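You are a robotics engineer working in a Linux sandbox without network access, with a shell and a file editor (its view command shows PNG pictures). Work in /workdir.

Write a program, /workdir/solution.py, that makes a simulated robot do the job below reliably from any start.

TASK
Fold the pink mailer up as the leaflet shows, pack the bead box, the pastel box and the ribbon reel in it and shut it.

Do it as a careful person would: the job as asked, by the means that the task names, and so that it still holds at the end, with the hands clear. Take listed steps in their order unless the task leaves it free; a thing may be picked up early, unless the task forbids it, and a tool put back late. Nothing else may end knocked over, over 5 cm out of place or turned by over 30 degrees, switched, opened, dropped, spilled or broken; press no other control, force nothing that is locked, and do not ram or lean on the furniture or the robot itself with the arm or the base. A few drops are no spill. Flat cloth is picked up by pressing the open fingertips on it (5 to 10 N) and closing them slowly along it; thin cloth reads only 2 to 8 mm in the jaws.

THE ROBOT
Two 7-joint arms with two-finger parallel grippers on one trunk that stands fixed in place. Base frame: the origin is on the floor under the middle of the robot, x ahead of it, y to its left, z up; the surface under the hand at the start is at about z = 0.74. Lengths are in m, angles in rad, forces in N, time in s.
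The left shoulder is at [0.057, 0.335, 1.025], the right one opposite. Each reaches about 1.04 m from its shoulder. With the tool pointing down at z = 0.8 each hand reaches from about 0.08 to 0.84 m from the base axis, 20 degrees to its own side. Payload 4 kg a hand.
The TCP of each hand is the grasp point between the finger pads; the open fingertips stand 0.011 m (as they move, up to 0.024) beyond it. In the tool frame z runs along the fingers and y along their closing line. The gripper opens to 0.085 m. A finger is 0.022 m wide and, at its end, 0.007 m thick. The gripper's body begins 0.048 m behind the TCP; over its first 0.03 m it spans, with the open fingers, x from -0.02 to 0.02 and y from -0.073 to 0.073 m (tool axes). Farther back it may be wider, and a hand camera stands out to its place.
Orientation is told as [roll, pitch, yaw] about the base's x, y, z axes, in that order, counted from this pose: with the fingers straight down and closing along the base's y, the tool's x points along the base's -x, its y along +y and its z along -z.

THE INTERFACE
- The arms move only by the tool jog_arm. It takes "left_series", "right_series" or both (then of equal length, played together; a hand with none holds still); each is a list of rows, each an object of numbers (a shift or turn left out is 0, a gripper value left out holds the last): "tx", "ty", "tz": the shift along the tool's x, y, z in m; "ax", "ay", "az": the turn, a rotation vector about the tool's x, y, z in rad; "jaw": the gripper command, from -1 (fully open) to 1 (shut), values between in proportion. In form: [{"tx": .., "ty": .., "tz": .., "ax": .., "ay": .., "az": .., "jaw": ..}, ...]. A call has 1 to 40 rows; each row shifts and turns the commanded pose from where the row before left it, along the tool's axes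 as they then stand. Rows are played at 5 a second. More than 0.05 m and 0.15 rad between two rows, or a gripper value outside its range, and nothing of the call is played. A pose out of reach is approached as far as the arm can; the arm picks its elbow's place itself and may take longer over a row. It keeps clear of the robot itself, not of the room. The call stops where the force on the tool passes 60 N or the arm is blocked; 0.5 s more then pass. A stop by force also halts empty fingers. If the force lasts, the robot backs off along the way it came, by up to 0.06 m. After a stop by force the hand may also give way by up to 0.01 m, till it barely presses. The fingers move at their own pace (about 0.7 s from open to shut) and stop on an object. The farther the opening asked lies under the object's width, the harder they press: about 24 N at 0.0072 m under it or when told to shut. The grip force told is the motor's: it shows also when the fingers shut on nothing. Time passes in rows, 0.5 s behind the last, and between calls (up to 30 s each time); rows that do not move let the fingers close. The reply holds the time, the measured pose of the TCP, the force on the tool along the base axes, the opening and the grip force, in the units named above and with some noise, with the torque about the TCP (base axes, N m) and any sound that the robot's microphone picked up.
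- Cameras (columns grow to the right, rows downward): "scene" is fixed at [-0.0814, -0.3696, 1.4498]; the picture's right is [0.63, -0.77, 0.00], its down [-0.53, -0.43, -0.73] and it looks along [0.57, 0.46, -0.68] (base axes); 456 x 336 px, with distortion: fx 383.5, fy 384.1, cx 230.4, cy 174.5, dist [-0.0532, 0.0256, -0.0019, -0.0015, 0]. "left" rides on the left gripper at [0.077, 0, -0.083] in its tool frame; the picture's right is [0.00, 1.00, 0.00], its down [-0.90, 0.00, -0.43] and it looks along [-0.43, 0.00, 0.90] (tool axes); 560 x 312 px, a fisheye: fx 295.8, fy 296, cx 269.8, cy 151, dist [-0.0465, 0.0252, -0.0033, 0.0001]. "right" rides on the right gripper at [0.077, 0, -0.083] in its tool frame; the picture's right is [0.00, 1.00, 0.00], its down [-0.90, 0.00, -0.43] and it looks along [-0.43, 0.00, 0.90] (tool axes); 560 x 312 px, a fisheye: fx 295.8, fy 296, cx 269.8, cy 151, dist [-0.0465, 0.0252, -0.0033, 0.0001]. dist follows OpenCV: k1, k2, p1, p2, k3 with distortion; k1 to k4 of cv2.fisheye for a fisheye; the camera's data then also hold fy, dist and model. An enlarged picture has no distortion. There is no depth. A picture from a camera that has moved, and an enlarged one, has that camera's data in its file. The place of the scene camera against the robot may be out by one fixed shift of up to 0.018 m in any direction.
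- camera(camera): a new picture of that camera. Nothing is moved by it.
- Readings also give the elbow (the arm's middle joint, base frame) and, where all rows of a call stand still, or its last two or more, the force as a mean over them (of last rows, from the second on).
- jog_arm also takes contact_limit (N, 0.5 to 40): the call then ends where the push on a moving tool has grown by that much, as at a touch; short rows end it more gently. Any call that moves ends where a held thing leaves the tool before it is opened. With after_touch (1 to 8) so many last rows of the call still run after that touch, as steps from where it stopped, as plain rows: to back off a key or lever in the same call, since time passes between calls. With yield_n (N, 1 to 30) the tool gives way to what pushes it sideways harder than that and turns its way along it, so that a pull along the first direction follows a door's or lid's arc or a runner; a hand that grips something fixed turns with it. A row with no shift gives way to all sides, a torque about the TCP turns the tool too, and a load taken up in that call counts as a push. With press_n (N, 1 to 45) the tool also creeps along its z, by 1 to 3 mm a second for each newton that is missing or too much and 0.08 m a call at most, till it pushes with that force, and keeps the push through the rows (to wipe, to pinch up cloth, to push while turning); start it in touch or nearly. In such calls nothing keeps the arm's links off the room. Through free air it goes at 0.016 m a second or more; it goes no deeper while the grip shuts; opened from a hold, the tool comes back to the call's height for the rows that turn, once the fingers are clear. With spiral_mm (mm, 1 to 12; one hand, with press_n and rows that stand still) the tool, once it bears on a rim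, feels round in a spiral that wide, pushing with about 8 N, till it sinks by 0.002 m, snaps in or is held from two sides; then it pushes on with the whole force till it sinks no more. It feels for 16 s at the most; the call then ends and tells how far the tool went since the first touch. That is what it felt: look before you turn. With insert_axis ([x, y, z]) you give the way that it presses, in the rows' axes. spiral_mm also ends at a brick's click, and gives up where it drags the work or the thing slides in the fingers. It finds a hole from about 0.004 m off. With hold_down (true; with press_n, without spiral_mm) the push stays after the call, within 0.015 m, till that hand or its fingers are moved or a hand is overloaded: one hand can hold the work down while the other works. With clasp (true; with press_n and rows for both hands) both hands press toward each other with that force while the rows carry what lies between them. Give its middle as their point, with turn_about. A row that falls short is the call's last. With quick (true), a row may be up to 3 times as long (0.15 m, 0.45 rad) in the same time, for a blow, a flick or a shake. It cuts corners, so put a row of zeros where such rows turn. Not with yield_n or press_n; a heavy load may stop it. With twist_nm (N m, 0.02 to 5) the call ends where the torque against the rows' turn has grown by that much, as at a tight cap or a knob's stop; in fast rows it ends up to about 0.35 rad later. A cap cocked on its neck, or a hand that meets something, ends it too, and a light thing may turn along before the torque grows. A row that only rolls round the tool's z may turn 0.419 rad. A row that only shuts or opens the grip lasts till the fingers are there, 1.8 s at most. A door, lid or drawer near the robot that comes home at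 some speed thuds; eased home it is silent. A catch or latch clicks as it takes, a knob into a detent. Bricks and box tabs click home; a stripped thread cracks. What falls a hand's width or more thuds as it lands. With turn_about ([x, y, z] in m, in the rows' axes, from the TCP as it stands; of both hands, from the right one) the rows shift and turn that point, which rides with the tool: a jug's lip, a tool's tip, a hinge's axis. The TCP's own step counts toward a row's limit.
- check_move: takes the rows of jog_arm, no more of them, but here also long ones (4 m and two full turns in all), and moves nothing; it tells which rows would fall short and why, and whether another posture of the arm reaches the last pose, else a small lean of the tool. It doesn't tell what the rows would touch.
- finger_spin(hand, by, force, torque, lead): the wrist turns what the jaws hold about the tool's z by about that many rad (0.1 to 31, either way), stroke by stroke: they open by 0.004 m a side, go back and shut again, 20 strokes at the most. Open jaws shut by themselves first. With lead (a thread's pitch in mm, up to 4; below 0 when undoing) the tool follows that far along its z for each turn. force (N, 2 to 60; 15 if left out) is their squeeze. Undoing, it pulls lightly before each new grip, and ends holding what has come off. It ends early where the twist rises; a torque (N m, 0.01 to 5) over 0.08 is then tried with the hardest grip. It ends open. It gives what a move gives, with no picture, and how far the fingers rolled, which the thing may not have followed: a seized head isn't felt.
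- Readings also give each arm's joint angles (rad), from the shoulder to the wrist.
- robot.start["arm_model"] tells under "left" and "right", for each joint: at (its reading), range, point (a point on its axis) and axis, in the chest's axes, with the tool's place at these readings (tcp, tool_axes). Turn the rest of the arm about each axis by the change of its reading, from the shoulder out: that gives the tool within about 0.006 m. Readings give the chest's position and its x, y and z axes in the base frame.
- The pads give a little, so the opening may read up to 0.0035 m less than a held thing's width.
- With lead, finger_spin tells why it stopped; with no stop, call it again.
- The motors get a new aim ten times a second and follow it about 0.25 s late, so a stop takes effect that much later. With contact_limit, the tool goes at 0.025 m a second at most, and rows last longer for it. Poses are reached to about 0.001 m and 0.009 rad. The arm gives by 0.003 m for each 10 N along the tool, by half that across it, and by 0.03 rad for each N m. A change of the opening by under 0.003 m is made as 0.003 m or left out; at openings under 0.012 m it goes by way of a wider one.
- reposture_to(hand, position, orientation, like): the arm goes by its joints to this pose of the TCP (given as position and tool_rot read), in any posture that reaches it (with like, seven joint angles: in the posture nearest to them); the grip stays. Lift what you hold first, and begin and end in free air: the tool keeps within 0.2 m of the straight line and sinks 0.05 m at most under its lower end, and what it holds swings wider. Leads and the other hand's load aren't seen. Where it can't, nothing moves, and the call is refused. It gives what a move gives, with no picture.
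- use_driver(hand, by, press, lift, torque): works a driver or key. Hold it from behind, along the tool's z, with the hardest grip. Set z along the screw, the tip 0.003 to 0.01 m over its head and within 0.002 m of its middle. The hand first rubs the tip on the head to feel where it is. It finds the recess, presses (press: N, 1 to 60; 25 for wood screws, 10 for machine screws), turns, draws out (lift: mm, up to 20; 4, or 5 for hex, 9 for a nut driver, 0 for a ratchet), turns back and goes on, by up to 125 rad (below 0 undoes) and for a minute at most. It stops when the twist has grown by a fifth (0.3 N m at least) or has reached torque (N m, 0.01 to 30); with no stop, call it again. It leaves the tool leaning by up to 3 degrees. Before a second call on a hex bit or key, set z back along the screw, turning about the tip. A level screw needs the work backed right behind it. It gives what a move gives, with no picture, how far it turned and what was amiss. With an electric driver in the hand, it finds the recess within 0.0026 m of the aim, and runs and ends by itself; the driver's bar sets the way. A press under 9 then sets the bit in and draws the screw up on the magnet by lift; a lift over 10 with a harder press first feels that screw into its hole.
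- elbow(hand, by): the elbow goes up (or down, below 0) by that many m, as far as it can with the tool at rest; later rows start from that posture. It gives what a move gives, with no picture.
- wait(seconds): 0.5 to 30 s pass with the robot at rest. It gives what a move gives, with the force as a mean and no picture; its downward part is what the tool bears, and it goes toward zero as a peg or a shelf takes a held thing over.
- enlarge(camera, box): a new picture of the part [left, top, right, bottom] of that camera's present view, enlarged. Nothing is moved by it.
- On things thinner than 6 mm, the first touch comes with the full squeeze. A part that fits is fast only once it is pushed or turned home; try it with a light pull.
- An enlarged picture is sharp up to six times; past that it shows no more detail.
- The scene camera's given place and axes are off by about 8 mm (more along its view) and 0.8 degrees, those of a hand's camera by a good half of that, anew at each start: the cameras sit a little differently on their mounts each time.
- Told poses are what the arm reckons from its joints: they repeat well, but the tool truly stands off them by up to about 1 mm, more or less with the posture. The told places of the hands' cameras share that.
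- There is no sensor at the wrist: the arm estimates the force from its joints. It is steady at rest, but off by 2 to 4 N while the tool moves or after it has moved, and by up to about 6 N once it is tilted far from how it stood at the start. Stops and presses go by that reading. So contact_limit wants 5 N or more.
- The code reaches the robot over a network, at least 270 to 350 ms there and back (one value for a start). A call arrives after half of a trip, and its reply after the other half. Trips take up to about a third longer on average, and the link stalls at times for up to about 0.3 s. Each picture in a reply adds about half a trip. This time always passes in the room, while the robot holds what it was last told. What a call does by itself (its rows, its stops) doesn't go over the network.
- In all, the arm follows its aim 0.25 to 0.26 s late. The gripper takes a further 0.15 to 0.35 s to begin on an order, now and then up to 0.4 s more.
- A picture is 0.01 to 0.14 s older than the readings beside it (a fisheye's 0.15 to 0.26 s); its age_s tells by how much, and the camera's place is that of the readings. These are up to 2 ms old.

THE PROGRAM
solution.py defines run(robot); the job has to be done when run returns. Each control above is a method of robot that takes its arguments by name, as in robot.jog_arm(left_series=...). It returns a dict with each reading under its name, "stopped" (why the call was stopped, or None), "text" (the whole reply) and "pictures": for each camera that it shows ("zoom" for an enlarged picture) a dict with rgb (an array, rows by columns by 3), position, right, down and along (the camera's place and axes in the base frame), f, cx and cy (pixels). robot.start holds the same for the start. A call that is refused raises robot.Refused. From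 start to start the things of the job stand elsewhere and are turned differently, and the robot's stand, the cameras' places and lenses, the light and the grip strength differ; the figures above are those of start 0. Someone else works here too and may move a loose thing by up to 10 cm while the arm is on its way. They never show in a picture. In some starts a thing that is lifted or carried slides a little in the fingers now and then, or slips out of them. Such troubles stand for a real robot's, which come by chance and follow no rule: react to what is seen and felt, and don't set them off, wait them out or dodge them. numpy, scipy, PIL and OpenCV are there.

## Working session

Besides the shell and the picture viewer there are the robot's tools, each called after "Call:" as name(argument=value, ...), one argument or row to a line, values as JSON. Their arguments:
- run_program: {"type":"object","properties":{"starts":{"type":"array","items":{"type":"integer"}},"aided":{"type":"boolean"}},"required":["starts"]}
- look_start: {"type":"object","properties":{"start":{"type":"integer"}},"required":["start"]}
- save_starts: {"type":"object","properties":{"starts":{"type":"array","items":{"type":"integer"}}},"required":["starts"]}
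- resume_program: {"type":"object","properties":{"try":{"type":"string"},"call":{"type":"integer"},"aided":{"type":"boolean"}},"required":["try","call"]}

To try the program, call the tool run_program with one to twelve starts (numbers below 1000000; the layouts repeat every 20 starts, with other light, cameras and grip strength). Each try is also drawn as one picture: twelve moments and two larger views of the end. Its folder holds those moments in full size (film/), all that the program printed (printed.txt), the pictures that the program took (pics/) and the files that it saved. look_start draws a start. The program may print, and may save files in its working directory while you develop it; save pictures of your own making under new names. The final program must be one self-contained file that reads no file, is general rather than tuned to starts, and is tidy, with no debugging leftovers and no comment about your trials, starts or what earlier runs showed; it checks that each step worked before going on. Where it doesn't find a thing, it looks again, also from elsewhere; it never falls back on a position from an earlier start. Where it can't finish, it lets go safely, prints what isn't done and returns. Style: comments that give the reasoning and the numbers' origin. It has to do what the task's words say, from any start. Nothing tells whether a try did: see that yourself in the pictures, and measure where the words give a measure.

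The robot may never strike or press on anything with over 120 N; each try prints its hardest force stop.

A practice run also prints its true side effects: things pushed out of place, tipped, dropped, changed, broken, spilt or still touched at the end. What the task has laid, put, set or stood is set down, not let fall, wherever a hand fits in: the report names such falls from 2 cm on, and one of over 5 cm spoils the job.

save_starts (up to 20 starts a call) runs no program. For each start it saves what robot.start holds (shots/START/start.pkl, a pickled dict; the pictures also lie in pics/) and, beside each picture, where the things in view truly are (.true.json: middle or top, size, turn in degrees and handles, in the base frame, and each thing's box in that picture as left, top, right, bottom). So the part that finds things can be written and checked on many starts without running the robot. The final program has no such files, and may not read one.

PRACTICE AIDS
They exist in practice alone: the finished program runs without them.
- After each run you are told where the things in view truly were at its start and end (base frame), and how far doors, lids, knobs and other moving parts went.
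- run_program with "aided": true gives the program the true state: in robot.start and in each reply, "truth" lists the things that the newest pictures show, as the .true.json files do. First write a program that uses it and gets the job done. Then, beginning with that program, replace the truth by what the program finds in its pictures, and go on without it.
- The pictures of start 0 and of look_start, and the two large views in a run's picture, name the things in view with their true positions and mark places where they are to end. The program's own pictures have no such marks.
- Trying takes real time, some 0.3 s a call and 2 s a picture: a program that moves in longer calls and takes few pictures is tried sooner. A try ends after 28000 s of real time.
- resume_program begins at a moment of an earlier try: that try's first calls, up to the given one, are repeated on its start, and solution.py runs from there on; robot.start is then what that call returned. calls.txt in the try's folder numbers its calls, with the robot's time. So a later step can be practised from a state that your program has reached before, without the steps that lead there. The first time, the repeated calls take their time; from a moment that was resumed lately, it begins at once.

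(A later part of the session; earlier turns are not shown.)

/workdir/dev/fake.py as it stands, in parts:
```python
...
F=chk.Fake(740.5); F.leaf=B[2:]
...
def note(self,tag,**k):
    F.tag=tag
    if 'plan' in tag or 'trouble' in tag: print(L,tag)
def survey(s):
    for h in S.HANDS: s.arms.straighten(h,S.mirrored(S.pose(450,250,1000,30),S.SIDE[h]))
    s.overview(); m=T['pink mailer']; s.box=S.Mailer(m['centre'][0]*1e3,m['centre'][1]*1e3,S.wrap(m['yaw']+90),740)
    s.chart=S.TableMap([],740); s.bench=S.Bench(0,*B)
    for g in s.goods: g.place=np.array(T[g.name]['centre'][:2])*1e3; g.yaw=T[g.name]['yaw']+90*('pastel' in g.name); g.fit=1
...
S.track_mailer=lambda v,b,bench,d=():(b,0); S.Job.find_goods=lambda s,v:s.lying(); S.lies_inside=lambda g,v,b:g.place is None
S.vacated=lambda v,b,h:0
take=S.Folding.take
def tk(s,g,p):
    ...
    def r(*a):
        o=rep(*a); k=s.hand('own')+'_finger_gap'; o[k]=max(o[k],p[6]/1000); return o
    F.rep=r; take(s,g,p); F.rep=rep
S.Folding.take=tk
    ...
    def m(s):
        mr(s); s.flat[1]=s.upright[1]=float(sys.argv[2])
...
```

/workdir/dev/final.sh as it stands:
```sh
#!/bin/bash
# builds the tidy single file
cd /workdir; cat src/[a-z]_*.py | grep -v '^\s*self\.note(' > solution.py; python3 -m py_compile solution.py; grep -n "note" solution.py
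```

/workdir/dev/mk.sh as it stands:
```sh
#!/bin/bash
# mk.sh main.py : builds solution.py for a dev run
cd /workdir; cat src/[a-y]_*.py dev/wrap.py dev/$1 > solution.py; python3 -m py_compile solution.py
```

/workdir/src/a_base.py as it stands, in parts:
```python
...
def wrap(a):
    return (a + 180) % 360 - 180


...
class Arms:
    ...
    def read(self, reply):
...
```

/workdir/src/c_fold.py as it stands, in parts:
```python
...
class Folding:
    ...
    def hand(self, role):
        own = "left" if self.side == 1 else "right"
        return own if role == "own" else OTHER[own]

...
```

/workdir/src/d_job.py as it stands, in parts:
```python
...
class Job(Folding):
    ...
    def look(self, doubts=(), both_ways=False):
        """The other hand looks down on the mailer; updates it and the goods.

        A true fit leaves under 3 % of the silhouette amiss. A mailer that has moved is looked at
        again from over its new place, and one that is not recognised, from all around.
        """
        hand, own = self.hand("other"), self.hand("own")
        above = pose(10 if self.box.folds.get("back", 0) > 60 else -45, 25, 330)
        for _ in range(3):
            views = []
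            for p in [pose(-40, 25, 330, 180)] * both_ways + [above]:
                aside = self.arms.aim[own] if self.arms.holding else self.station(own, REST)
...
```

```bash
cd /workdir && sed -i 's/A true fit leaves under 3 % of the silhouette amiss\. A mailer/A true fit leaves 3 % of the silhouette amiss at worst. A mailer/' src/d_job.py && python3 - <<'E'
p='dev/fake.py'; s=open(p).read()
s=s.replace("    return o\nF.rep=rep1","    if F.tag=='95':\n        for h in S.HANDS: o[h+'_finger_gap']=max(o[h+'_finger_gap'],.009 if F.own==h else 0)\n    return o\nF.rep=rep1")
s=s.replace("    F.tag=tag\n","    F.tag=tag; F.own=self.hand('own')\n")
s=s.replace("S.wrap(m['yaw']+90),740)","float(os.environ.get('YAW',S.wrap(m['yaw']+90))),740)")
s=s.replace("S.vacated=lambda v,b,h:0\n","""MV=[float(x) for x in os.environ.get('MOVE','').split()]; cnt=[0]
def vac(v,b,h):
    cnt[0]+=1
    if MV and cnt[0]==4: b.x+=MV[0]; b.y+=MV[1]; b.yaw+=MV[2]; return 1
    return 0
S.vacated=vac
""")
open(p,'w').write(s)
E
dev/mk.sh m1.py; nproc; (for m in "" "-100 0 0" "100 0 20" "0 100 -20" "0 -100 25" "-70 70 0" "-70 -70 -20"; do (echo "MOVE $m: $(MOVE="$m" OMP_NUM_THREADS=1 python3 dev/fake.py 11 2>&1 | cut -c1-200)") & done; wait)
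```

```text
2
MOVE -100 0 0: Traceback (most recent call last):
  File "/workdir/dev/fake.py", line 60, in <module>
    S.run(F); print('time',round(F.clock),'calls',F.n)
    ~~~~~^^^
  File "/workdir/solution.py", line 1775, in run
    def run(robot): Dev(robot).do()
                    ~~~~~~~~~~~~~^^
  File "/workdir/solution.py", line 1706, in do
    self.survey()
    ~~~~~~~~~~~^^
  File "/workdir/dev/fake.py", line 19, in survey
    s.overview(); m=T['pink mailer']; s.box=S.Mailer(m['centre'][0]*1e3,m['centre'][1]*1e3,float(os.environ.get('YAW',S.wrap(m['yaw']+90))),740)
    ~~~~~~~~~~^^
TypeError: Job.overview() missing 1 required positional argument: 'height'
MOVE 0 100 -20: Traceback (most recent call last):
  File "/workdir/dev/fake.py", line 60, in <module>
    S.run(F); print('time',round(F.clock),'calls',F.n)
    ~~~~~^^^
  File "/workdir/solution.py", line 1775, in run
    def run(robot): Dev(robot).do()
                    ~~~~~~~~~~~~~^^
  File "/workdir/solution.py", line 1706, in do
    self.survey()
    ~~~~~~~~~~~^^
  File "/workdir/dev/fake.py", line 19, in survey
    s.overview(); m=T['pink mailer']; s.box=S.Mailer(m['centre'][0]*1e3,m['centre'][1]*1e3,float(os.environ.get('YAW',S.wrap(m['yaw']+90))),740)
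    ~~~~~~~~~~^^
TypeError: Job.overview() missing 1 required positional argument: 'height'
MOVE -70 -70 -20: Traceback (most recent call last):
  File "/workdir/dev/fake.py", line 60, in <module>
    S.run(F); print('time',round(F.clock),'calls',F.n)
    ~~~~~^^^
  File "/workdir/solution.py", line 1775, in run
    def run(robot): Dev(robot).do()
                    ~~~~~~~~~~~~~^^
  File "/workdir/solution.py", line 1706, in do
    self.survey()
    ~~~~~~~~~~~^^
  File "/workdir/dev/fake.py", line 19, in survey
    s.overview(); m=T['pink mailer']; s.box=S.Mailer(m['centre'][0]*1e3,m['centre'][1]*1e3,float(os.environ.get('YAW',S.wrap(m['yaw']+90))),740)
    ~~~~~~~~~~^^
TypeError: Job.overview() missing 1 required positional argument: 'height'
MOVE 100 0 20: Traceback (most recent call last):
  File "/workdir/dev/fake.py", line 60, in <module>
    S.run(F); print('time',round(F.clock),'calls',F.n)
    ~~~~~^^^
  File "/workdir/solution.py", line 1775, in run
    def run(robot): Dev(robot).do()
                    ~~~~~~~~~~~~~^^
  File "/workdir/solution.py", line 1706, in do
    self.survey()
    ~~~~~~~~~~~^^
  File "/workdir/dev/fake.py", line 19, in survey
    s.overview(); m=T['pink mailer']; s.box=S.Mailer(m['centre'][0]*1e3,m['centre'][1]*1e3,float(os.environ.get('YAW',S.wrap(m['yaw']+90))),740)
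    ~~~~~~~~~~^^
TypeError: Job.overview() missing 1 required positional argument: 'height'
MOVE 0 -100 25: Traceback (most recent call last):
  File "/workdir/dev/fake.py", line 60, in <module>
    S.run(F); print('time',round(F.clock),'calls',F.n)
    ~~~~~^^^
  File "/workdir/solution.py", line 1775, in run
    def run(robot): Dev(robot).do()
                    ~~~~~~~~~~~~~^^
  File "/workdir/solution.py", line 1706, in do
    self.survey()
    ~~~~~~~~~~~^^
  File "/workdir/dev/fake.py", line 19, in survey
    s.overview(); m=T['pink mailer']; s.box=S.Mailer(m['centre'][0]*1e3,m['centre'][1]*1e3,float(os.environ.get('YAW',S.wrap(m['yaw']+90))),740)
    ~~~~~~~~~~^^
TypeError: Job.overview() missing 1 required positional argument: 'height'
MOVE -70 70 0: Traceback (most recent call last):
  File "/workdir/dev/fake.py", line 60, in <module>
    S.run(F); print('time',round(F.clock),'calls',F.n)
    ~~~~~^^^
  File "/workdir/solution.py", line 1775, in run
    def run(robot): Dev(robot).do()
                    ~~~~~~~~~~~~~^^
  File "/workdir/solution.py", line 1706, in do
    self.survey()
    ~~~~~~~~~~~^^
  File "/workdir/dev/fake.py", line 19, in survey
    s.overview(); m=T['pink mailer']; s.box=S.Mailer(m['centre'][0]*1e3,m['centre'][1]*1e3,float(os.environ.get('YAW',S.wrap(m['yaw']+90))),740)
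    ~~~~~~~~~~^^
TypeError: Job.overview() missing 1 required positional argument: 'height'
MOVE : Traceback (most recent call last):
  File "/workdir/dev/fake.py", line 60, in <module>
    S.run(F); print('time',round(F.clock),'calls',F.n)
    ~~~~~^^^
  File "/workdir/solution.py", line 1775, in run
    def run(robot): Dev(robot).do()
                    ~~~~~~~~~~~~~^^
  File "/workdir/solution.py", line 1706, in do
    self.survey()
    ~~~~~~~~~~~^^
  File "/workdir/dev/fake.py", line 19, in survey
    s.overview(); m=T['pink mailer']; s.box=S.Mailer(m['centre'][0]*1e3,m['centre'][1]*1e3,float(os.environ.get('YAW',S.wrap(m['yaw']+90))),740)
    ~~~~~~~~~~^^
TypeError: Job.overview() missing 1 required positional argument: 'height'
```

```bash
cd /workdir && sed -i 's/s.overview(); m=/s.overview(1080); m=/' dev/fake.py; time (for m in "" "-100 0 0" "100 0 20" "0 100 -20" "0 -100 25" "-70 70 0" "-70 -70 -20"; do (echo "MOVE $m: $(MOVE="$m" OMP_NUM_THREADS=1 timeout 550 python3 dev/fake.py 11 2>&1 | cut -c1-170 | tail -7)") & done; wait)
```

```text
MOVE : 11 plan [417.   0.] [450.   0.] []
The mailer is folded, packed and shut.
time 625 calls 248
MOVE -70 70 0: 11 plan [417.   0.] [450.   0.] []
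The mailer is folded, packed and shut.
time 647 calls 258
MOVE 0 100 -20: 11 plan [417.   0.] [450.   0.] []
The mailer is folded, packed and shut.
time 647 calls 258
MOVE -100 0 0: 11 plan [417.   0.] [450.   0.] []
The mailer is folded, packed and shut.
time 650 calls 260
MOVE -70 -70 -20: 11 plan [417.   0.] [450.   0.] []
The mailer is folded, packed and shut.
time 652 calls 261
MOVE 100 0 20: 11 plan [417.   0.] [450.   0.] []
The mailer is folded, packed and shut.
time 651 calls 260
MOVE 0 -100 25: 11 plan [417.   0.] [450.   0.] []
The mailer is folded, packed and shut.
time 653 calls 261
real	4m4.791s
user	8m3.814s
sys	0m1.089s
```

```bash
cd /workdir && dev/final.sh; wc solution.py; python3 -m pyflakes solution.py 2>&1 | head; awk 'length>150' solution.py | cut -c1-200
```

```text
820:    """The hands' work on the mailer. Each move notes in box.folds what it expects to have done."""
 1693 11105 85361 solution.py
python3.13: No module named pyflakes
```

Call:
run_program(
  starts=[120,123,124,127,130,132,134,138,131,129,121,126],
)

```text
start 120: the program ran to its end; ended at 744 s after 355 calls; force stops 0; side effects: none; picture: runs/039_start120/film.png
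truly, at the start (base frame, m): pink mailer middle [0.395, 0.078, 0.741], turned -73.0 degrees; bead box middle [0.291, -0.147, 0.749], turned -56.0 degrees; pink mailer inside top [0.399, 0.08, 0.743], turned -73.0 degrees; pastel box middle [0.413, 0.37, 0.748], turned -97.0 degrees; ribbon reel middle [0.409, -0.231, 0.749], turned 136.0 degrees; pink mailer right inner wall middle [0.453, -0.107, 0.741], turned to 0.0 degrees (shut 90.0, open 0.0); pink mailer left back ear middle [0.445, 0.216, 0.741], turned to 0.0 degrees (shut 90.0, open 0.0); pink mailer left lid wing middle [0.535, 0.232, 0.741], turned to 0.0 degrees (shut 90.0, open 0.0); pink mailer right wall top middle [0.442, -0.074, 0.741], turned to 0.0 degrees (shut 90.0, open 0.0); pink mailer right back ear middle [0.514, -0.006, 0.741], turned to 0.0 degrees (shut 90.0, open 0.0); pink mailer right outer wall middle [0.432, -0.041, 0.741], turned to -0.0 degrees (shut 90.0, open 0.0); pink mailer left outer wall middle [0.358, 0.198, 0.741], turned to -0.0 degrees (shut 90.0, open 0.0); pink mailer lid middle [0.566, 0.132, 0.741], turned to -0.0 degrees (shut 90.0, open 0.0); pink mailer back wall middle [0.481, 0.105, 0.741], turned to -0.0 degrees (shut 90.0, open 0.0); pink mailer left wall top middle [0.347, 0.231, 0.741], turned to 0.0 degrees (shut 90.0, open 0.0); pink mailer left inner wall middle [0.337, 0.264, 0.741], turned to 0.0 degrees (shut 90.0, open 0.0)
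truly, at the end (base frame, m): pink mailer right wall top middle [0.451, -0.07, 0.805], turned to 85.4 degrees (shut 90.0, open 0.0); pink mailer left wall top middle [0.455, 0.11, 0.804], turned to 92.9 degrees (shut 90.0, open 0.0); pink mailer right outer wall middle [0.45, -0.073, 0.773], turned to 89.6 degrees (shut 90.0, open 0.0); pink mailer left outer wall middle [0.455, 0.114, 0.773], turned to 89.6 degrees (shut 90.0, open 0.0); pink mailer left front ear middle [0.422, 0.111, 0.772], turned to 89.5 degrees (shut 90.0, open 0.0); pink mailer right inner wall middle [0.451, -0.066, 0.774], turned to 93.9 degrees (shut 90.0, open 0.0); pink mailer right lid wing middle [0.451, -0.06, 0.779], turned to 94.3 degrees (shut 90.0, open 0.0); pink mailer left lid wing middle [0.455, 0.1, 0.779], turned to 95.1 degrees (shut 90.0, open 0.0); pink mailer left inner wall middle [0.455, 0.106, 0.773], turned to 86.4 degrees (shut 90.0, open 0.0); pink mailer lid middle [0.453, 0.02, 0.803], turned to 90.6 degrees (shut 90.0, open 0.0); pink mailer tuck flap middle [0.396, 0.021, 0.773], turned to 89.0 degrees (shut 90.0, open 0.0); pink mailer front wall middle [0.393, 0.021, 0.773], turned to 89.2 degrees (shut 90.0, open 0.0); pink mailer back wall middle [0.511, 0.019, 0.773], turned to 91.1 degrees (shut 90.0, open 0.0); owl wing middle [0.488, -0.515, 0.745], turned -76.0 degrees; owl beak middle [0.596, -0.531, 0.745], turned -55.0 degrees; mailer leaflet middle [0.787, 0.02, 0.873], turned -90.0 degrees
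truly, parts that move: pink mailer right inner wall turns from 90 (shut) to 0 (open) degrees: 0 at the start, 0 to 109.6 on the way, 93.9 at the end; pink mailer left back ear turns from 90 (shut) to 0 (open) degrees: 0 at the start, -33.7 to 157.1 on the way, 89.5 at the end; pink mailer left lid wing turns from 90 (shut) to 0 (open) degrees: 0 at the start, 0 to 161.7 on the way, 95.1 at the end; pink mailer right wall top turns from 90 (shut) to 0 (open) degrees: 0 at the start, 0 to 97.1 on the way, 85.4 at the end; pink mailer right back ear turns from 90 (shut) to 0 (open) degrees: 0 at the start, -33.7 to 157.7 on the way, 89.5 at the end; pink mailer right outer wall turns from 90 (shut) to 0 (open) degrees: -0 at the start, -0.1 to 90.4 on the way, 89.6 at the end; pink mailer left outer wall turns from 90 (shut) to 0 (open) degrees: -0 at the start, -0 to 90.4 on the way, 89.6 at the end; pink mailer lid turns from 90 (shut) to 0 (open) degrees: -0 at the start, -3.8 to 90.6 on the way, 90.6 at the end
The mailer is folded, packed and shut.

start 123: the program ran to its end; ended at 779 s after 361 calls; force stops 0; side effects: none; picture: runs/039_start123/film.png
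truly, at the start (base frame, m): pink mailer middle [0.367, -0.047, 0.741], turned -91.0 degrees; bead box middle [0.429, -0.34, 0.749], turned -127.0 degrees; pink mailer inside top [0.371, -0.047, 0.743], turned -91.0 degrees; pastel box middle [0.508, 0.242, 0.748], turned 124.0 degrees; ribbon reel middle [0.54, -0.253, 0.749], turned -97.0 degrees; pink mailer right back ear middle [0.454, -0.165, 0.741], turned to 0.0 degrees (shut 90.0, open 0.0); pink mailer right lid wing middle [0.545, -0.156, 0.741], turned to 0.0 degrees (shut 90.0, open 0.0); pink mailer right inner wall middle [0.363, -0.241, 0.741], turned to 0.0 degrees (shut 90.0, open 0.0); pink mailer left back ear middle [0.458, 0.067, 0.741], turned to 0.0 degrees (shut 90.0, open 0.0); pink mailer right wall top middle [0.364, -0.207, 0.741], turned to 0.0 degrees (shut 90.0, open 0.0); pink mailer left outer wall middle [0.369, 0.078, 0.741], turned to -0.0 degrees (shut 90.0, open 0.0); pink mailer left lid wing middle [0.549, 0.055, 0.741], turned to 0.0 degrees (shut 90.0, open 0.0); pink mailer left wall top middle [0.37, 0.113, 0.741], turned to 0.0 degrees (shut 90.0, open 0.0); pink mailer right outer wall middle [0.365, -0.172, 0.741], turned to -0.0 degrees (shut 90.0, open 0.0); pink mailer back wall middle [0.458, -0.049, 0.741], turned to -0.0 degrees (shut 90.0, open 0.0); pink mailer left inner wall middle [0.371, 0.147, 0.741], turned to 0.0 degrees (shut 90.0, open 0.0)
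truly, at the end (base frame, m): pink mailer right wall top middle [0.456, -0.082, 0.805], turned to 86.5 degrees (shut 90.0, open 0.0); pink mailer left wall top middle [0.46, 0.098, 0.804], turned to 92.7 degrees (shut 90.0, open 0.0); pink mailer right outer wall middle [0.456, -0.086, 0.773], turned to 89.6 degrees (shut 90.0, open 0.0); pink mailer left outer wall middle [0.46, 0.101, 0.773], turned to 89.6 degrees (shut 90.0, open 0.0); pink mailer left front ear middle [0.427, 0.099, 0.772], turned to 89.5 degrees (shut 90.0, open 0.0); pink mailer right inner wall middle [0.456, -0.078, 0.774], turned to 92.8 degrees (shut 90.0, open 0.0); pink mailer right lid wing middle [0.457, -0.072, 0.779], turned to 95.7 degrees (shut 90.0, open 0.0); pink mailer left inner wall middle [0.46, 0.094, 0.773], turned to 86.6 degrees (shut 90.0, open 0.0); pink mailer lid middle [0.458, 0.008, 0.802], turned to 91.2 degrees (shut 90.0, open 0.0); pink mailer front wall middle [0.399, 0.009, 0.773], turned to 89.2 degrees (shut 90.0, open 0.0); pink mailer tuck flap middle [0.402, 0.009, 0.772], turned to 88.4 degrees (shut 90.0, open 0.0); pink mailer back wall middle [0.517, 0.007, 0.773], turned to 91.1 degrees (shut 90.0, open 0.0); mailer leaflet middle [0.777, -0.053, 0.873], turned -92.0 degrees; owl wing middle [0.488, -0.565, 0.745], turned -76.0 degrees; teal t-shirt middle [0.434, 0.611, 0.763], its own corners (two of the hem, then the upper outer ends) [[0.353, 0.569, 0.742], [0.436, 0.53, 0.755], [0.51, 0.541, 0.751], [0.374, 0.7, 0.741]], the middle of its top edge [0.546, 0.607, 0.754], 24% lying open; owl beak middle [0.596, -0.581, 0.745], turned -55.0 degrees
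truly, parts that move: pink mailer right back ear turns from 90 (shut) to 0 (open) degrees: 0 at the start, -40.2 to 157.7 on the way, 89.5 at the end; pink mailer right lid wing turns from 90 (shut) to 0 (open) degrees: 0 at the start, 0 to 162.4 on the way, 95.7 at the end; pink mailer right inner wall turns from 90 (shut) to 0 (open) degrees: 0 at the start, 0 to 108.7 on the way, 92.8 at the end; pink mailer left back ear turns from 90 (shut) to 0 (open) degrees: 0 at the start, -40.2 to 157.5 on the way, 89.5 at the end; pink mailer right wall top turns from 90 (shut) to 0 (open) degrees: 0 at the start, 0 to 99.1 on the way, 86.5 at the end; pink mailer left outer wall turns from 90 (shut) to 0 (open) degrees: -0 at the start, -0 to 90.4 on the way, 89.6 at the end; pink mailer left lid wing turns from 90 (shut) to 0 (open) degrees: 0 at the start, 0 to 162.9 on the way, 96 at the end; pink mailer left wall top turns from 90 (shut) to 0 (open) degrees: 0 at the start, 0 to 99.7 on the way, 92.7 at the end
The mailer is folded, packed and shut.

start 124: the program ran to its end; ended at 798 s after 362 calls; force stops 0; side effects: none; picture: runs/039_start124/film.png
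truly, at the start (base frame, m): pink mailer middle [0.444, -0.015, 0.741], turned -67.0 degrees; bead box middle [0.739, -0.185, 0.749], turned -23.0 degrees; pink mailer inside top [0.448, -0.014, 0.743], turned -67.0 degrees; pastel box middle [0.543, 0.345, 0.748], turned -25.0 degrees; ribbon reel middle [0.62, -0.25, 0.749], turned 66.0 degrees; pink mailer right inner wall middle [0.521, -0.193, 0.741], turned to 0.0 degrees (shut 90.0, open 0.0); pink mailer right wall top middle [0.508, -0.162, 0.741], turned to 0.0 degrees (shut 90.0, open 0.0); pink mailer right outer wall middle [0.494, -0.13, 0.741], turned to -0.0 degrees (shut 90.0, open 0.0); pink mailer right front ear middle [0.409, -0.157, 0.741], turned to -0.0 degrees (shut 90.0, open 0.0); pink mailer right back ear middle [0.572, -0.087, 0.741], turned to 0.0 degrees (shut 90.0, open 0.0); pink mailer left lid wing middle [0.568, 0.153, 0.741], turned to 0.0 degrees (shut 90.0, open 0.0); pink mailer left back ear middle [0.48, 0.127, 0.741], turned to 0.0 degrees (shut 90.0, open 0.0); pink mailer front wall middle [0.361, -0.051, 0.741], turned to 0.0 degrees (shut 90.0, open 0.0); pink mailer right lid wing middle [0.651, -0.041, 0.741], turned to 0.0 degrees (shut 90.0, open 0.0); pink mailer back wall middle [0.528, 0.021, 0.741], turned to -0.0 degrees (shut 90.0, open 0.0); pink mailer left outer wall middle [0.395, 0.099, 0.741], turned to -0.0 degrees (shut 90.0, open 0.0)
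truly, at the end (base frame, m): pink mailer right wall top middle [0.475, -0.083, 0.805], turned to 86.6 degrees (shut 90.0, open 0.0); pink mailer left wall top middle [0.471, 0.097, 0.804], turned to 93.2 degrees (shut 90.0, open 0.0); pink mailer right outer wall middle [0.475, -0.087, 0.773], turned to 89.6 degrees (shut 90.0, open 0.0); pink mailer left outer wall middle [0.471, 0.1, 0.773], turned to 89.6 degrees (shut 90.0, open 0.0); pink mailer right inner wall middle [0.475, -0.079, 0.774], turned to 92.7 degrees (shut 90.0, open 0.0); pink mailer right lid wing middle [0.475, -0.073, 0.779], turned to 95.9 degrees (shut 90.0, open 0.0); pink mailer left front ear middle [0.438, 0.096, 0.772], turned to 89.5 degrees (shut 90.0, open 0.0); pink mailer left inner wall middle [0.471, 0.093, 0.773], turned to 86.1 degrees (shut 90.0, open 0.0); pink mailer lid middle [0.473, 0.007, 0.802], turned to 91.2 degrees (shut 90.0, open 0.0); pink mailer front wall middle [0.414, 0.006, 0.773], turned to 89.2 degrees (shut 90.0, open 0.0); pink mailer tuck flap middle [0.417, 0.006, 0.772], turned to 88.4 degrees (shut 90.0, open 0.0); pink mailer back wall middle [0.531, 0.008, 0.773], turned to 91.1 degrees (shut 90.0, open 0.0); owl wing middle [0.588, -0.465, 0.745], turned -76.0 degrees; owl beak middle [0.696, -0.481, 0.745], turned -55.0 degrees
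truly, parts that move: pink mailer right inner wall turns from 90 (shut) to 0 (open) degrees: 0 at the start, 0 to 109.4 on the way, 92.7 at the end; pink mailer right wall top turns from 90 (shut) to 0 (open) degrees: 0 at the start, 0 to 99 on the way, 86.6 at the end; pink mailer right outer wall turns from 90 (shut) to 0 (open) degrees: -0 at the start, -0.1 to 90.4 on the way, 89.6 at the end; pink mailer right front ear turns from 90 (shut) to 0 (open) degrees: -0 at the start, -9.3 to 165.6 on the way, 89.5 at the end; pink mailer right back ear turns from 90 (shut) to 0 (open) degrees: 0 at the start, -37.9 to 158 on the way, 89.5 at the end; pink mailer left lid wing turns from 90 (shut) to 0 (open) degrees: 0 at the start, 0 to 166.8 on the way, 98.1 at the end; pink mailer left back ear turns from 90 (shut) to 0 (open) degrees: 0 at the start, -37.9 to 161.6 on the way, 89.5 at the end; pink mailer front wall turns from 90 (shut) to 0 (open) degrees: 0 at the start, 0 to 139.3 on the way, 89.2 at the end
The mailer is folded, packed and shut.

start 127: the program ran to its end; ended at 755 s after 343 calls; force stops 0; side effects: none; picture: runs/039_start127/film.png
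truly, at the start (base frame, m): pink mailer middle [0.489, 0.045, 0.741], turned -100.0 degrees; bead box middle [0.467, -0.297, 0.749], turned 166.0 degrees; pink mailer inside top [0.493, 0.044, 0.743], turned -100.0 degrees; pastel box middle [0.671, 0.197, 0.748], turned -154.0 degrees; ribbon reel middle [0.592, -0.24, 0.749], turned 47.0 degrees; pink mailer left outer wall middle [0.51, 0.168, 0.741], turned to -0.0 degrees (shut 90.0, open 0.0); pink mailer left wall top middle [0.516, 0.202, 0.741], turned to 0.0 degrees (shut 90.0, open 0.0); pink mailer left inner wall middle [0.522, 0.236, 0.741], turned to 0.0 degrees (shut 90.0, open 0.0); pink mailer left back ear middle [0.596, 0.144, 0.741], turned to 0.0 degrees (shut 90.0, open 0.0); pink mailer left front ear middle [0.421, 0.174, 0.741], turned to -0.0 degrees (shut 90.0, open 0.0); pink mailer back wall middle [0.578, 0.03, 0.741], turned to -0.0 degrees (shut 90.0, open 0.0); pink mailer front wall middle [0.4, 0.06, 0.741], turned to 0.0 degrees (shut 90.0, open 0.0); pink mailer left lid wing middle [0.684, 0.118, 0.741], turned to 0.0 degrees (shut 90.0, open 0.0); pink mailer right inner wall middle [0.456, -0.147, 0.741], turned to 0.0 degrees (shut 90.0, open 0.0); pink mailer lid middle [0.666, 0.015, 0.741], turned to -0.0 degrees (shut 90.0, open 0.0); pink mailer right wall top middle [0.462, -0.113, 0.741], turned to 0.0 degrees (shut 90.0, open 0.0)
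truly, at the end (base frame, m): pink mailer right wall top middle [0.513, -0.062, 0.805], turned to 86.2 degrees (shut 90.0, open 0.0); pink mailer left wall top middle [0.516, 0.119, 0.804], turned to 92.8 degrees (shut 90.0, open 0.0); pink mailer right outer wall middle [0.513, -0.065, 0.773], turned to 89.6 degrees (shut 90.0, open 0.0); pink mailer left outer wall middle [0.516, 0.122, 0.773], turned to 89.6 degrees (shut 90.0, open 0.0); pink mailer left front ear middle [0.483, 0.119, 0.772], turned to 89.5 degrees (shut 90.0, open 0.0); pink mailer right inner wall middle [0.513, -0.058, 0.774], turned to 93.1 degrees (shut 90.0, open 0.0); pink mailer right lid wing middle [0.514, -0.051, 0.779], turned to 96.1 degrees (shut 90.0, open 0.0); pink mailer left lid wing middle [0.517, 0.109, 0.779], turned to 93.2 degrees (shut 90.0, open 0.0); pink mailer left inner wall middle [0.516, 0.115, 0.773], turned to 86.6 degrees (shut 90.0, open 0.0); pink mailer lid middle [0.515, 0.028, 0.802], turned to 91.2 degrees (shut 90.0, open 0.0); pink mailer front wall middle [0.455, 0.029, 0.773], turned to 89.2 degrees (shut 90.0, open 0.0); pink mailer tuck flap middle [0.458, 0.029, 0.772], turned to 88.4 degrees (shut 90.0, open 0.0); pink mailer back wall middle [0.573, 0.027, 0.773], turned to 91.1 degrees (shut 90.0, open 0.0); owl wing middle [0.638, -0.515, 0.745], turned -76.0 degrees
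truly, parts that move: pink mailer left outer wall turns from 90 (shut) to 0 (open) degrees: -0 at the start, -0 to 90.4 on the way, 89.6 at the end; pink mailer left wall top turns from 90 (shut) to 0 (open) degrees: 0 at the start, 0 to 99.4 on the way, 92.8 at the end; pink mailer left inner wall turns from 90 (shut) to 0 (open) degrees: 0 at the start, 0 to 108.8 on the way, 86.6 at the end; pink mailer left back ear turns from 90 (shut) to 0 (open) degrees: 0 at the start, -38.2 to 156.9 on the way, 89.5 at the end; pink mailer left front ear turns from 90 (shut) to 0 (open) degrees: -0 at the start, -6.3 to 163.8 on the way, 89.5 at the end; pink mailer back wall turns from 90 (shut) to 0 (open) degrees: -0 at the start, -0 to 150.9 on the way, 91.1 at the end; pink mailer front wall turns from 90 (shut) to 0 (open) degrees: 0 at the start, 0 to 137.9 on the way, 89.2 at the end; pink mailer left lid wing turns from 90 (shut) to 0 (open) degrees: 0 at the start, 0 to 158.5 on the way, 93.2 at the end
The mailer is folded, packed and shut.

start 130: the program ran to its end; ended at 755 s after 343 calls; force stops 0; side effects: none; picture: runs/039_start130/film.png
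truly, at the start (base frame, m): pink mailer middle [0.412, 0.011, 0.741], turned -141.0 degrees; bead box middle [0.519, -0.351, 0.749], turned -100.0 degrees; pink mailer inside top [0.415, 0.008, 0.743], turned -141.0 degrees; pastel box middle [0.454, 0.259, 0.748], turned 110.0 degrees; ribbon reel middle [0.342, -0.234, 0.749], turned -81.0 degrees; pink mailer left wall top middle [0.536, 0.112, 0.741], turned to 0.0 degrees (shut 90.0, open 0.0); pink mailer left outer wall middle [0.509, 0.09, 0.741], turned to -0.0 degrees (shut 90.0, open 0.0); pink mailer left inner wall middle [0.563, 0.134, 0.741], turned to 0.0 degrees (shut 90.0, open 0.0); pink mailer right lid wing middle [0.444, -0.195, 0.741], turned to 0.0 degrees (shut 90.0, open 0.0); pink mailer left front ear middle [0.446, 0.154, 0.741], turned to -0.0 degrees (shut 90.0, open 0.0); pink mailer left back ear middle [0.559, 0.016, 0.741], turned to 0.0 degrees (shut 90.0, open 0.0); pink mailer tuck flap middle [0.579, -0.194, 0.741], turned to -0.0 degrees (shut 90.0, open 0.0); pink mailer lid middle [0.525, -0.128, 0.741], turned to -0.0 degrees (shut 90.0, open 0.0); mailer leaflet middle [0.755, 0.013, 0.873], turned -85.0 degrees; pink mailer right back ear middle [0.378, -0.131, 0.741], turned to 0.0 degrees (shut 90.0, open 0.0); pink mailer front wall middle [0.355, 0.081, 0.741], turned to 0.0 degrees (shut 90.0, open 0.0)
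truly, at the end (base frame, m): pink mailer right wall top middle [0.463, -0.063, 0.805], turned to 85.8 degrees (shut 90.0, open 0.0); pink mailer left wall top middle [0.464, 0.117, 0.804], turned to 92.9 degrees (shut 90.0, open 0.0); pink mailer left outer wall middle [0.464, 0.121, 0.773], turned to 89.6 degrees (shut 90.0, open 0.0); pink mailer right outer wall middle [0.463, -0.066, 0.773], turned to 89.6 degrees (shut 90.0, open 0.0); pink mailer left front ear middle [0.431, 0.117, 0.772], turned to 89.5 degrees (shut 90.0, open 0.0); pink mailer right inner wall middle [0.463, -0.059, 0.774], turned to 93.6 degrees (shut 90.0, open 0.0); pink mailer left inner wall middle [0.464, 0.113, 0.773], turned to 86.4 degrees (shut 90.0, open 0.0); pink mailer right lid wing middle [0.464, -0.052, 0.779], turned to 96.1 degrees (shut 90.0, open 0.0); pink mailer lid middle [0.464, 0.027, 0.802], turned to 91.2 degrees (shut 90.0, open 0.0); pink mailer front wall middle [0.404, 0.027, 0.773], turned to 89.2 degrees (shut 90.0, open 0.0); pink mailer tuck flap middle [0.407, 0.027, 0.772], turned to 88.4 degrees (shut 90.0, open 0.0); pink mailer back wall middle [0.522, 0.027, 0.773], turned to 91.1 degrees (shut 90.0, open 0.0); mailer leaflet middle [0.755, 0.013, 0.873], turned -85.0 degrees; teal t-shirt middle [0.434, 0.611, 0.763], its own corners (two of the hem, then the upper outer ends) [[0.353, 0.569, 0.742], [0.436, 0.53, 0.755], [0.51, 0.541, 0.751], [0.374, 0.7, 0.741]], the middle of its top edge [0.546, 0.607, 0.754], 24% lying open; owl wing middle [0.488, -0.565, 0.745], turned -76.0 degrees
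truly, parts that move: pink mailer left wall top turns from 90 (shut) to 0 (open) degrees: 0 at the start, 0 to 99.7 on the way, 92.9 at the end; pink mailer left outer wall turns from 90 (shut) to 0 (open) degrees: -0 at the start, -0 to 90.4 on the way, 89.6 at the end; pink mailer left inner wall turns from 90 (shut) to 0 (open) degrees: 0 at the start, 0 to 107.1 on the way, 86.4 at the end; pink mailer right lid wing turns from 90 (shut) to 0 (open) degrees: 0 at the start, 0 to 163.4 on the way, 96.1 at the end; pink mailer left front ear turns from 90 (shut) to 0 (open) degrees: -0 at the start, -6.9 to 164.7 on the way, 89.5 at the end; pink mailer left back ear turns from 90 (shut) to 0 (open) degrees: 0 at the start, -35 to 157.8 on the way, 89.5 at the end; pink mailer tuck flap turns from 90 (shut) to 0 (open) degrees: -0 at the start, -0.8 to 107.4 on the way, 88.4 at the end; pink mailer lid turns from 90 (shut) to 0 (open) degrees: -0 at the start, -3.6 to 91.2 on the way, 91.2 at the end
The mailer is folded, packed and shut.

start 132: the program ran to its end; ended at 737 s after 341 calls; force stops 0; side effects: none; picture: runs/039_start132/film.png
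truly, at the start (base frame, m): pink mailer middle [0.457, -0.172, 0.741], turned -80.0 degrees; bead box middle [0.599, -0.382, 0.749], turned 111.0 degrees; pink mailer inside top [0.461, -0.171, 0.743], turned -80.0 degrees; pastel box middle [0.595, 0.198, 0.748], turned -72.0 degrees; ribbon reel middle [0.381, -0.402, 0.749], turned 52.0 degrees; pink mailer right inner wall middle [0.49, -0.363, 0.741], turned to 0.0 degrees (shut 90.0, open 0.0); pink mailer right wall top middle [0.484, -0.329, 0.741], turned to 0.0 degrees (shut 90.0, open 0.0); pink mailer right outer wall middle [0.478, -0.295, 0.741], turned to -0.0 degrees (shut 90.0, open 0.0); pink mailer right front ear middle [0.389, -0.301, 0.741], turned to -0.0 degrees (shut 90.0, open 0.0); pink mailer left inner wall middle [0.424, 0.02, 0.741], turned to 0.0 degrees (shut 90.0, open 0.0); pink mailer left wall top middle [0.43, -0.014, 0.741], turned to 0.0 degrees (shut 90.0, open 0.0); pink mailer right back ear middle [0.565, -0.271, 0.741], turned to 0.0 degrees (shut 90.0, open 0.0); pink mailer left front ear middle [0.349, -0.072, 0.741], turned to -0.0 degrees (shut 90.0, open 0.0); pink mailer left outer wall middle [0.436, -0.048, 0.741], turned to -0.0 degrees (shut 90.0, open 0.0); pink mailer left back ear middle [0.525, -0.042, 0.741], turned to 0.0 degrees (shut 90.0, open 0.0); owl wing middle [0.588, -0.615, 0.745], turned -76.0 degrees
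truly, at the end (base frame, m): pink mailer left wall top middle [0.474, 0.085, 0.805], turned to 87.6 degrees (shut 90.0, open 0.0); pink mailer right wall top middle [0.478, -0.096, 0.805], turned to 85.9 degrees (shut 90.0, open 0.0); pink mailer left outer wall middle [0.473, 0.088, 0.773], turned to 89.6 degrees (shut 90.0, open 0.0); pink mailer left front ear middle [0.44, 0.084, 0.772], turned to 89.5 degrees (shut 90.0, open 0.0); pink mailer right outer wall middle [0.478, -0.099, 0.773], turned to 89.6 degrees (shut 90.0, open 0.0); pink mailer left inner wall middle [0.474, 0.081, 0.774], turned to 91.8 degrees (shut 90.0, open 0.0); pink mailer right inner wall middle [0.478, -0.092, 0.774], turned to 93.4 degrees (shut 90.0, open 0.0); pink mailer right lid wing middle [0.478, -0.085, 0.779], turned to 95.4 degrees (shut 90.0, open 0.0); pink mailer lid middle [0.476, -0.006, 0.802], turned to 91.0 degrees (shut 90.0, open 0.0); pink mailer front wall middle [0.416, -0.007, 0.773], turned to 89.2 degrees (shut 90.0, open 0.0); pink mailer tuck flap middle [0.419, -0.007, 0.772], turned to 88.6 degrees (shut 90.0, open 0.0); pink mailer back wall middle [0.534, -0.004, 0.773], turned to 91.2 degrees (shut 90.0, open 0.0); teal t-shirt middle [0.534, 0.561, 0.763], its own corners (two of the hem, then the upper outer ends) [[0.453, 0.519, 0.742], [0.536, 0.481, 0.755], [0.61, 0.491, 0.751], [0.473, 0.65, 0.741]], the middle of its top edge [0.645, 0.558, 0.754], 24% lying open
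truly, parts that move: pink mailer right inner wall turns from 90 (shut) to 0 (open) degrees: 0 at the start, 0 to 109.3 on the way, 93.4 at the end; pink mailer right wall top turns from 90 (shut) to 0 (open) degrees: 0 at the start, 0 to 98.7 on the way, 85.9 at the end; pink mailer right outer wall turns from 90 (shut) to 0 (open) degrees: -0 at the start, -0.1 to 90.4 on the way, 89.6 at the end; pink mailer right front ear turns from 90 (shut) to 0 (open) degrees: -0 at the start, -8.7 to 164.8 on the way, 89.5 at the end; pink mailer left inner wall turns from 90 (shut) to 0 (open) degrees: 0 at the start, 0 to 109.7 on the way, 91.8 at the end; pink mailer left wall top turns from 90 (shut) to 0 (open) degrees: 0 at the start, 0 to 99.7 on the way, 87.6 at the end; pink mailer right back ear turns from 90 (shut) to 0 (open) degrees: 0 at the start, -33.4 to 157.6 on the way, 89.5 at the end; pink mailer left front ear turns from 90 (shut) to 0 (open) degrees: -0 at the start, -8.7 to 164.3 on the way, 89.5 at the end
The mailer is folded, packed and shut.

start 134: the program ran to its end; ended at 806 s after 391 calls; force stops 0; side effects: none; picture: runs/039_start134/film.png
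truly, at the start (base frame, m): pink mailer middle [0.405, -0.157, 0.741], turned -76.0 degrees; bead box middle [0.663, -0.385, 0.749], turned -127.0 degrees; pink mailer inside top [0.409, -0.156, 0.743], turned -76.0 degrees; pastel box middle [0.498, 0.228, 0.748], turned 158.0 degrees; ribbon reel middle [0.369, -0.419, 0.749], turned -154.0 degrees; pink mailer left wall top middle [0.367, -0.002, 0.741], turned to 0.0 degrees (shut 90.0, open 0.0); pink mailer left outer wall middle [0.375, -0.036, 0.741], turned to -0.0 degrees (shut 90.0, open 0.0); pink mailer left inner wall middle [0.358, 0.031, 0.741], turned to 0.0 degrees (shut 90.0, open 0.0); pink mailer left back ear middle [0.464, -0.023, 0.741], turned to 0.0 degrees (shut 90.0, open 0.0); pink mailer left front ear middle [0.29, -0.066, 0.741], turned to -0.0 degrees (shut 90.0, open 0.0); owl wing middle [0.538, -0.615, 0.745], turned -76.0 degrees; owl beak middle [0.646, -0.631, 0.745], turned -55.0 degrees; pink mailer right inner wall middle [0.451, -0.346, 0.741], turned to 0.0 degrees (shut 90.0, open 0.0); pink mailer back wall middle [0.493, -0.136, 0.741], turned to -0.0 degrees (shut 90.0, open 0.0); pink mailer left lid wing middle [0.555, -0.012, 0.741], turned to 0.0 degrees (shut 90.0, open 0.0); pink mailer front wall middle [0.317, -0.179, 0.741], turned to 0.0 degrees (shut 90.0, open 0.0)
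truly, at the end (base frame, m): pink mailer right wall top middle [0.458, -0.083, 0.805], turned to 86.6 degrees (shut 90.0, open 0.0); pink mailer left wall top middle [0.457, 0.098, 0.804], turned to 92.7 degrees (shut 90.0, open 0.0); pink mailer right outer wall middle [0.458, -0.086, 0.773], turned to 89.6 degrees (shut 90.0, open 0.0); pink mailer left outer wall middle [0.457, 0.101, 0.773], turned to 89.6 degrees (shut 90.0, open 0.0); pink mailer left front ear middle [0.424, 0.097, 0.772], turned to 89.5 degrees (shut 90.0, open 0.0); pink mailer right inner wall middle [0.458, -0.079, 0.774], turned to 92.8 degrees (shut 90.0, open 0.0); pink mailer right lid wing middle [0.459, -0.072, 0.779], turned to 95.6 degrees (shut 90.0, open 0.0); pink mailer left inner wall middle [0.457, 0.094, 0.773], turned to 86.7 degrees (shut 90.0, open 0.0); pink mailer lid middle [0.458, 0.008, 0.802], turned to 91.2 degrees (shut 90.0, open 0.0); pink mailer front wall middle [0.398, 0.007, 0.773], turned to 89.2 degrees (shut 90.0, open 0.0); pink mailer tuck flap middle [0.401, 0.007, 0.772], turned to 88.4 degrees (shut 90.0, open 0.0); pink mailer back wall middle [0.516, 0.008, 0.773], turned to 91.1 degrees (shut 90.0, open 0.0); teal t-shirt middle [0.484, 0.561, 0.763], its own corners (two of the hem, then the upper outer ends) [[0.403, 0.519, 0.742], [0.486, 0.481, 0.755], [0.56, 0.491, 0.751], [0.423, 0.65, 0.741]], the middle of its top edge [0.595, 0.558, 0.754], 24% lying open; mailer leaflet middle [0.829, -0.066, 0.873], turned -92.0 degrees
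truly, parts that move: pink mailer left wall top turns from 90 (shut) to 0 (open) degrees: 0 at the start, 0 to 99.6 on the way, 92.7 at the end; pink mailer left outer wall turns from 90 (shut) to 0 (open) degrees: -0 at the start, -0 to 90.4 on the way, 89.6 at the end; pink mailer left inner wall turns from 90 (shut) to 0 (open) degrees: 0 at the start, 0 to 109.8 on the way, 86.7 at the end; pink mailer left back ear turns from 90 (shut) to 0 (open) degrees: 0 at the start, -38.4 to 157.4 on the way, 89.5 at the end; pink mailer left front ear turns from 90 (shut) to 0 (open) degrees: -0 at the start, -7.2 to 165.1 on the way, 89.5 at the end; pink mailer right inner wall turns from 90 (shut) to 0 (open) degrees: 0 at the start, 0 to 107.6 on the way, 92.8 at the end; pink mailer back wall turns from 90 (shut) to 0 (open) degrees: -0 at the start, -0 to 151 on the way, 91.1 at the end; pink mailer left lid wing turns from 90 (shut) to 0 (open) degrees: 0 at the start, 0 to 160.9 on the way, 94.6 at the end
Trouble with the front wall: the pastel box is not square between the fingers.
The mailer is folded, packed and shut.

start 138: the program ran to its end; ended at 761 s after 343 calls; force stops 0; side effects: none; picture: runs/039_start138/film.png
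truly, at the start (base frame, m): pink mailer middle [0.485, 0.052, 0.741], turned -63.0 degrees; bead box middle [0.585, -0.259, 0.749], turned 125.0 degrees; pink mailer inside top [0.489, 0.054, 0.743], turned -63.0 degrees; pastel box middle [0.711, 0.324, 0.748], turned -129.0 degrees; ribbon reel middle [0.721, -0.139, 0.749], turned -65.0 degrees; pink mailer right inner wall middle [0.574, -0.12, 0.741], turned to 0.0 degrees (shut 90.0, open 0.0); pink mailer right wall top middle [0.559, -0.09, 0.741], turned to 0.0 degrees (shut 90.0, open 0.0); pink mailer left back ear middle [0.511, 0.197, 0.741], turned to 0.0 degrees (shut 90.0, open 0.0); pink mailer right front ear middle [0.459, -0.092, 0.741], turned to -0.0 degrees (shut 90.0, open 0.0); pink mailer right outer wall middle [0.543, -0.059, 0.741], turned to -0.0 degrees (shut 90.0, open 0.0); pink mailer left wall top middle [0.412, 0.194, 0.741], turned to 0.0 degrees (shut 90.0, open 0.0); pink mailer left outer wall middle [0.428, 0.163, 0.741], turned to -0.0 degrees (shut 90.0, open 0.0); pink mailer left inner wall middle [0.396, 0.225, 0.741], turned to 0.0 degrees (shut 90.0, open 0.0); pink mailer left lid wing middle [0.597, 0.229, 0.741], turned to 0.0 degrees (shut 90.0, open 0.0); pink mailer back wall middle [0.566, 0.094, 0.741], turned to -0.0 degrees (shut 90.0, open 0.0); pink mailer right back ear middle [0.618, -0.01, 0.741], turned to 0.0 degrees (shut 90.0, open 0.0)
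truly, at the end (base frame, m): pink mailer left wall top middle [0.467, 0.099, 0.805], turned to 83.5 degrees (shut 90.0, open 0.0); pink mailer right wall top middle [0.466, -0.082, 0.805], turned to 87.0 degrees (shut 90.0, open 0.0); pink mailer left outer wall middle [0.467, 0.102, 0.773], turned to 89.6 degrees (shut 90.0, open 0.0); pink mailer left front ear middle [0.434, 0.099, 0.772], turned to 89.5 degrees (shut 90.0, open 0.0); pink mailer right outer wall middle [0.466, -0.085, 0.773], turned to 89.6 degrees (shut 90.0, open 0.0); pink mailer left inner wall middle [0.467, 0.095, 0.774], turned to 95.8 degrees (shut 90.0, open 0.0); pink mailer right inner wall middle [0.466, -0.078, 0.774], turned to 92.4 degrees (shut 90.0, open 0.0); pink mailer right lid wing middle [0.466, -0.072, 0.779], turned to 95.0 degrees (shut 90.0, open 0.0); pink mailer lid middle [0.467, 0.008, 0.802], turned to 91.2 degrees (shut 90.0, open 0.0); pink mailer front wall middle [0.407, 0.009, 0.773], turned to 89.3 degrees (shut 90.0, open 0.0); pink mailer tuck flap middle [0.41, 0.009, 0.772], turned to 88.4 degrees (shut 90.0, open 0.0); pink mailer back wall middle [0.525, 0.008, 0.773], turned to 91.1 degrees (shut 90.0, open 0.0); owl wing middle [0.588, -0.465, 0.745], turned -76.0 degrees; owl beak middle [0.696, -0.481, 0.745], turned -55.0 degrees
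truly, parts that move: pink mailer right inner wall turns from 90 (shut) to 0 (open) degrees: 0 at the start, 0 to 109.8 on the way, 92.4 at the end; pink mailer right wall top turns from 90 (shut) to 0 (open) degrees: 0 at the start, 0 to 98.8 on the way, 87 at the end; pink mailer left back ear turns from 90 (shut) to 0 (open) degrees: 0 at the start, -35.6 to 155 on the way, 89.5 at the end; pink mailer right front ear turns from 90 (shut) to 0 (open) degrees: -0 at the start, -4.6 to 161.6 on the way, 89.5 at the end; pink mailer right outer wall turns from 90 (shut) to 0 (open) degrees: -0 at the start, -0.1 to 90.4 on the way, 89.6 at the end; pink mailer left wall top turns from 90 (shut) to 0 (open) degrees: 0 at the start, 0 to 99.5 on the way, 83.5 at the end; pink mailer left outer wall turns from 90 (shut) to 0 (open) degrees: -0 at the start, -0 to 90.4 on the way, 89.6 at the end; pink mailer left inner wall turns from 90 (shut) to 0 (open) degrees: 0 at the start, 0 to 109.9 on the way, 95.8 at the end
The mailer is folded, packed and shut.

start 131: the program ran to its end; ended at 899 s after 420 calls; force stops 0; side effects: none; picture: runs/039_start131/film.png
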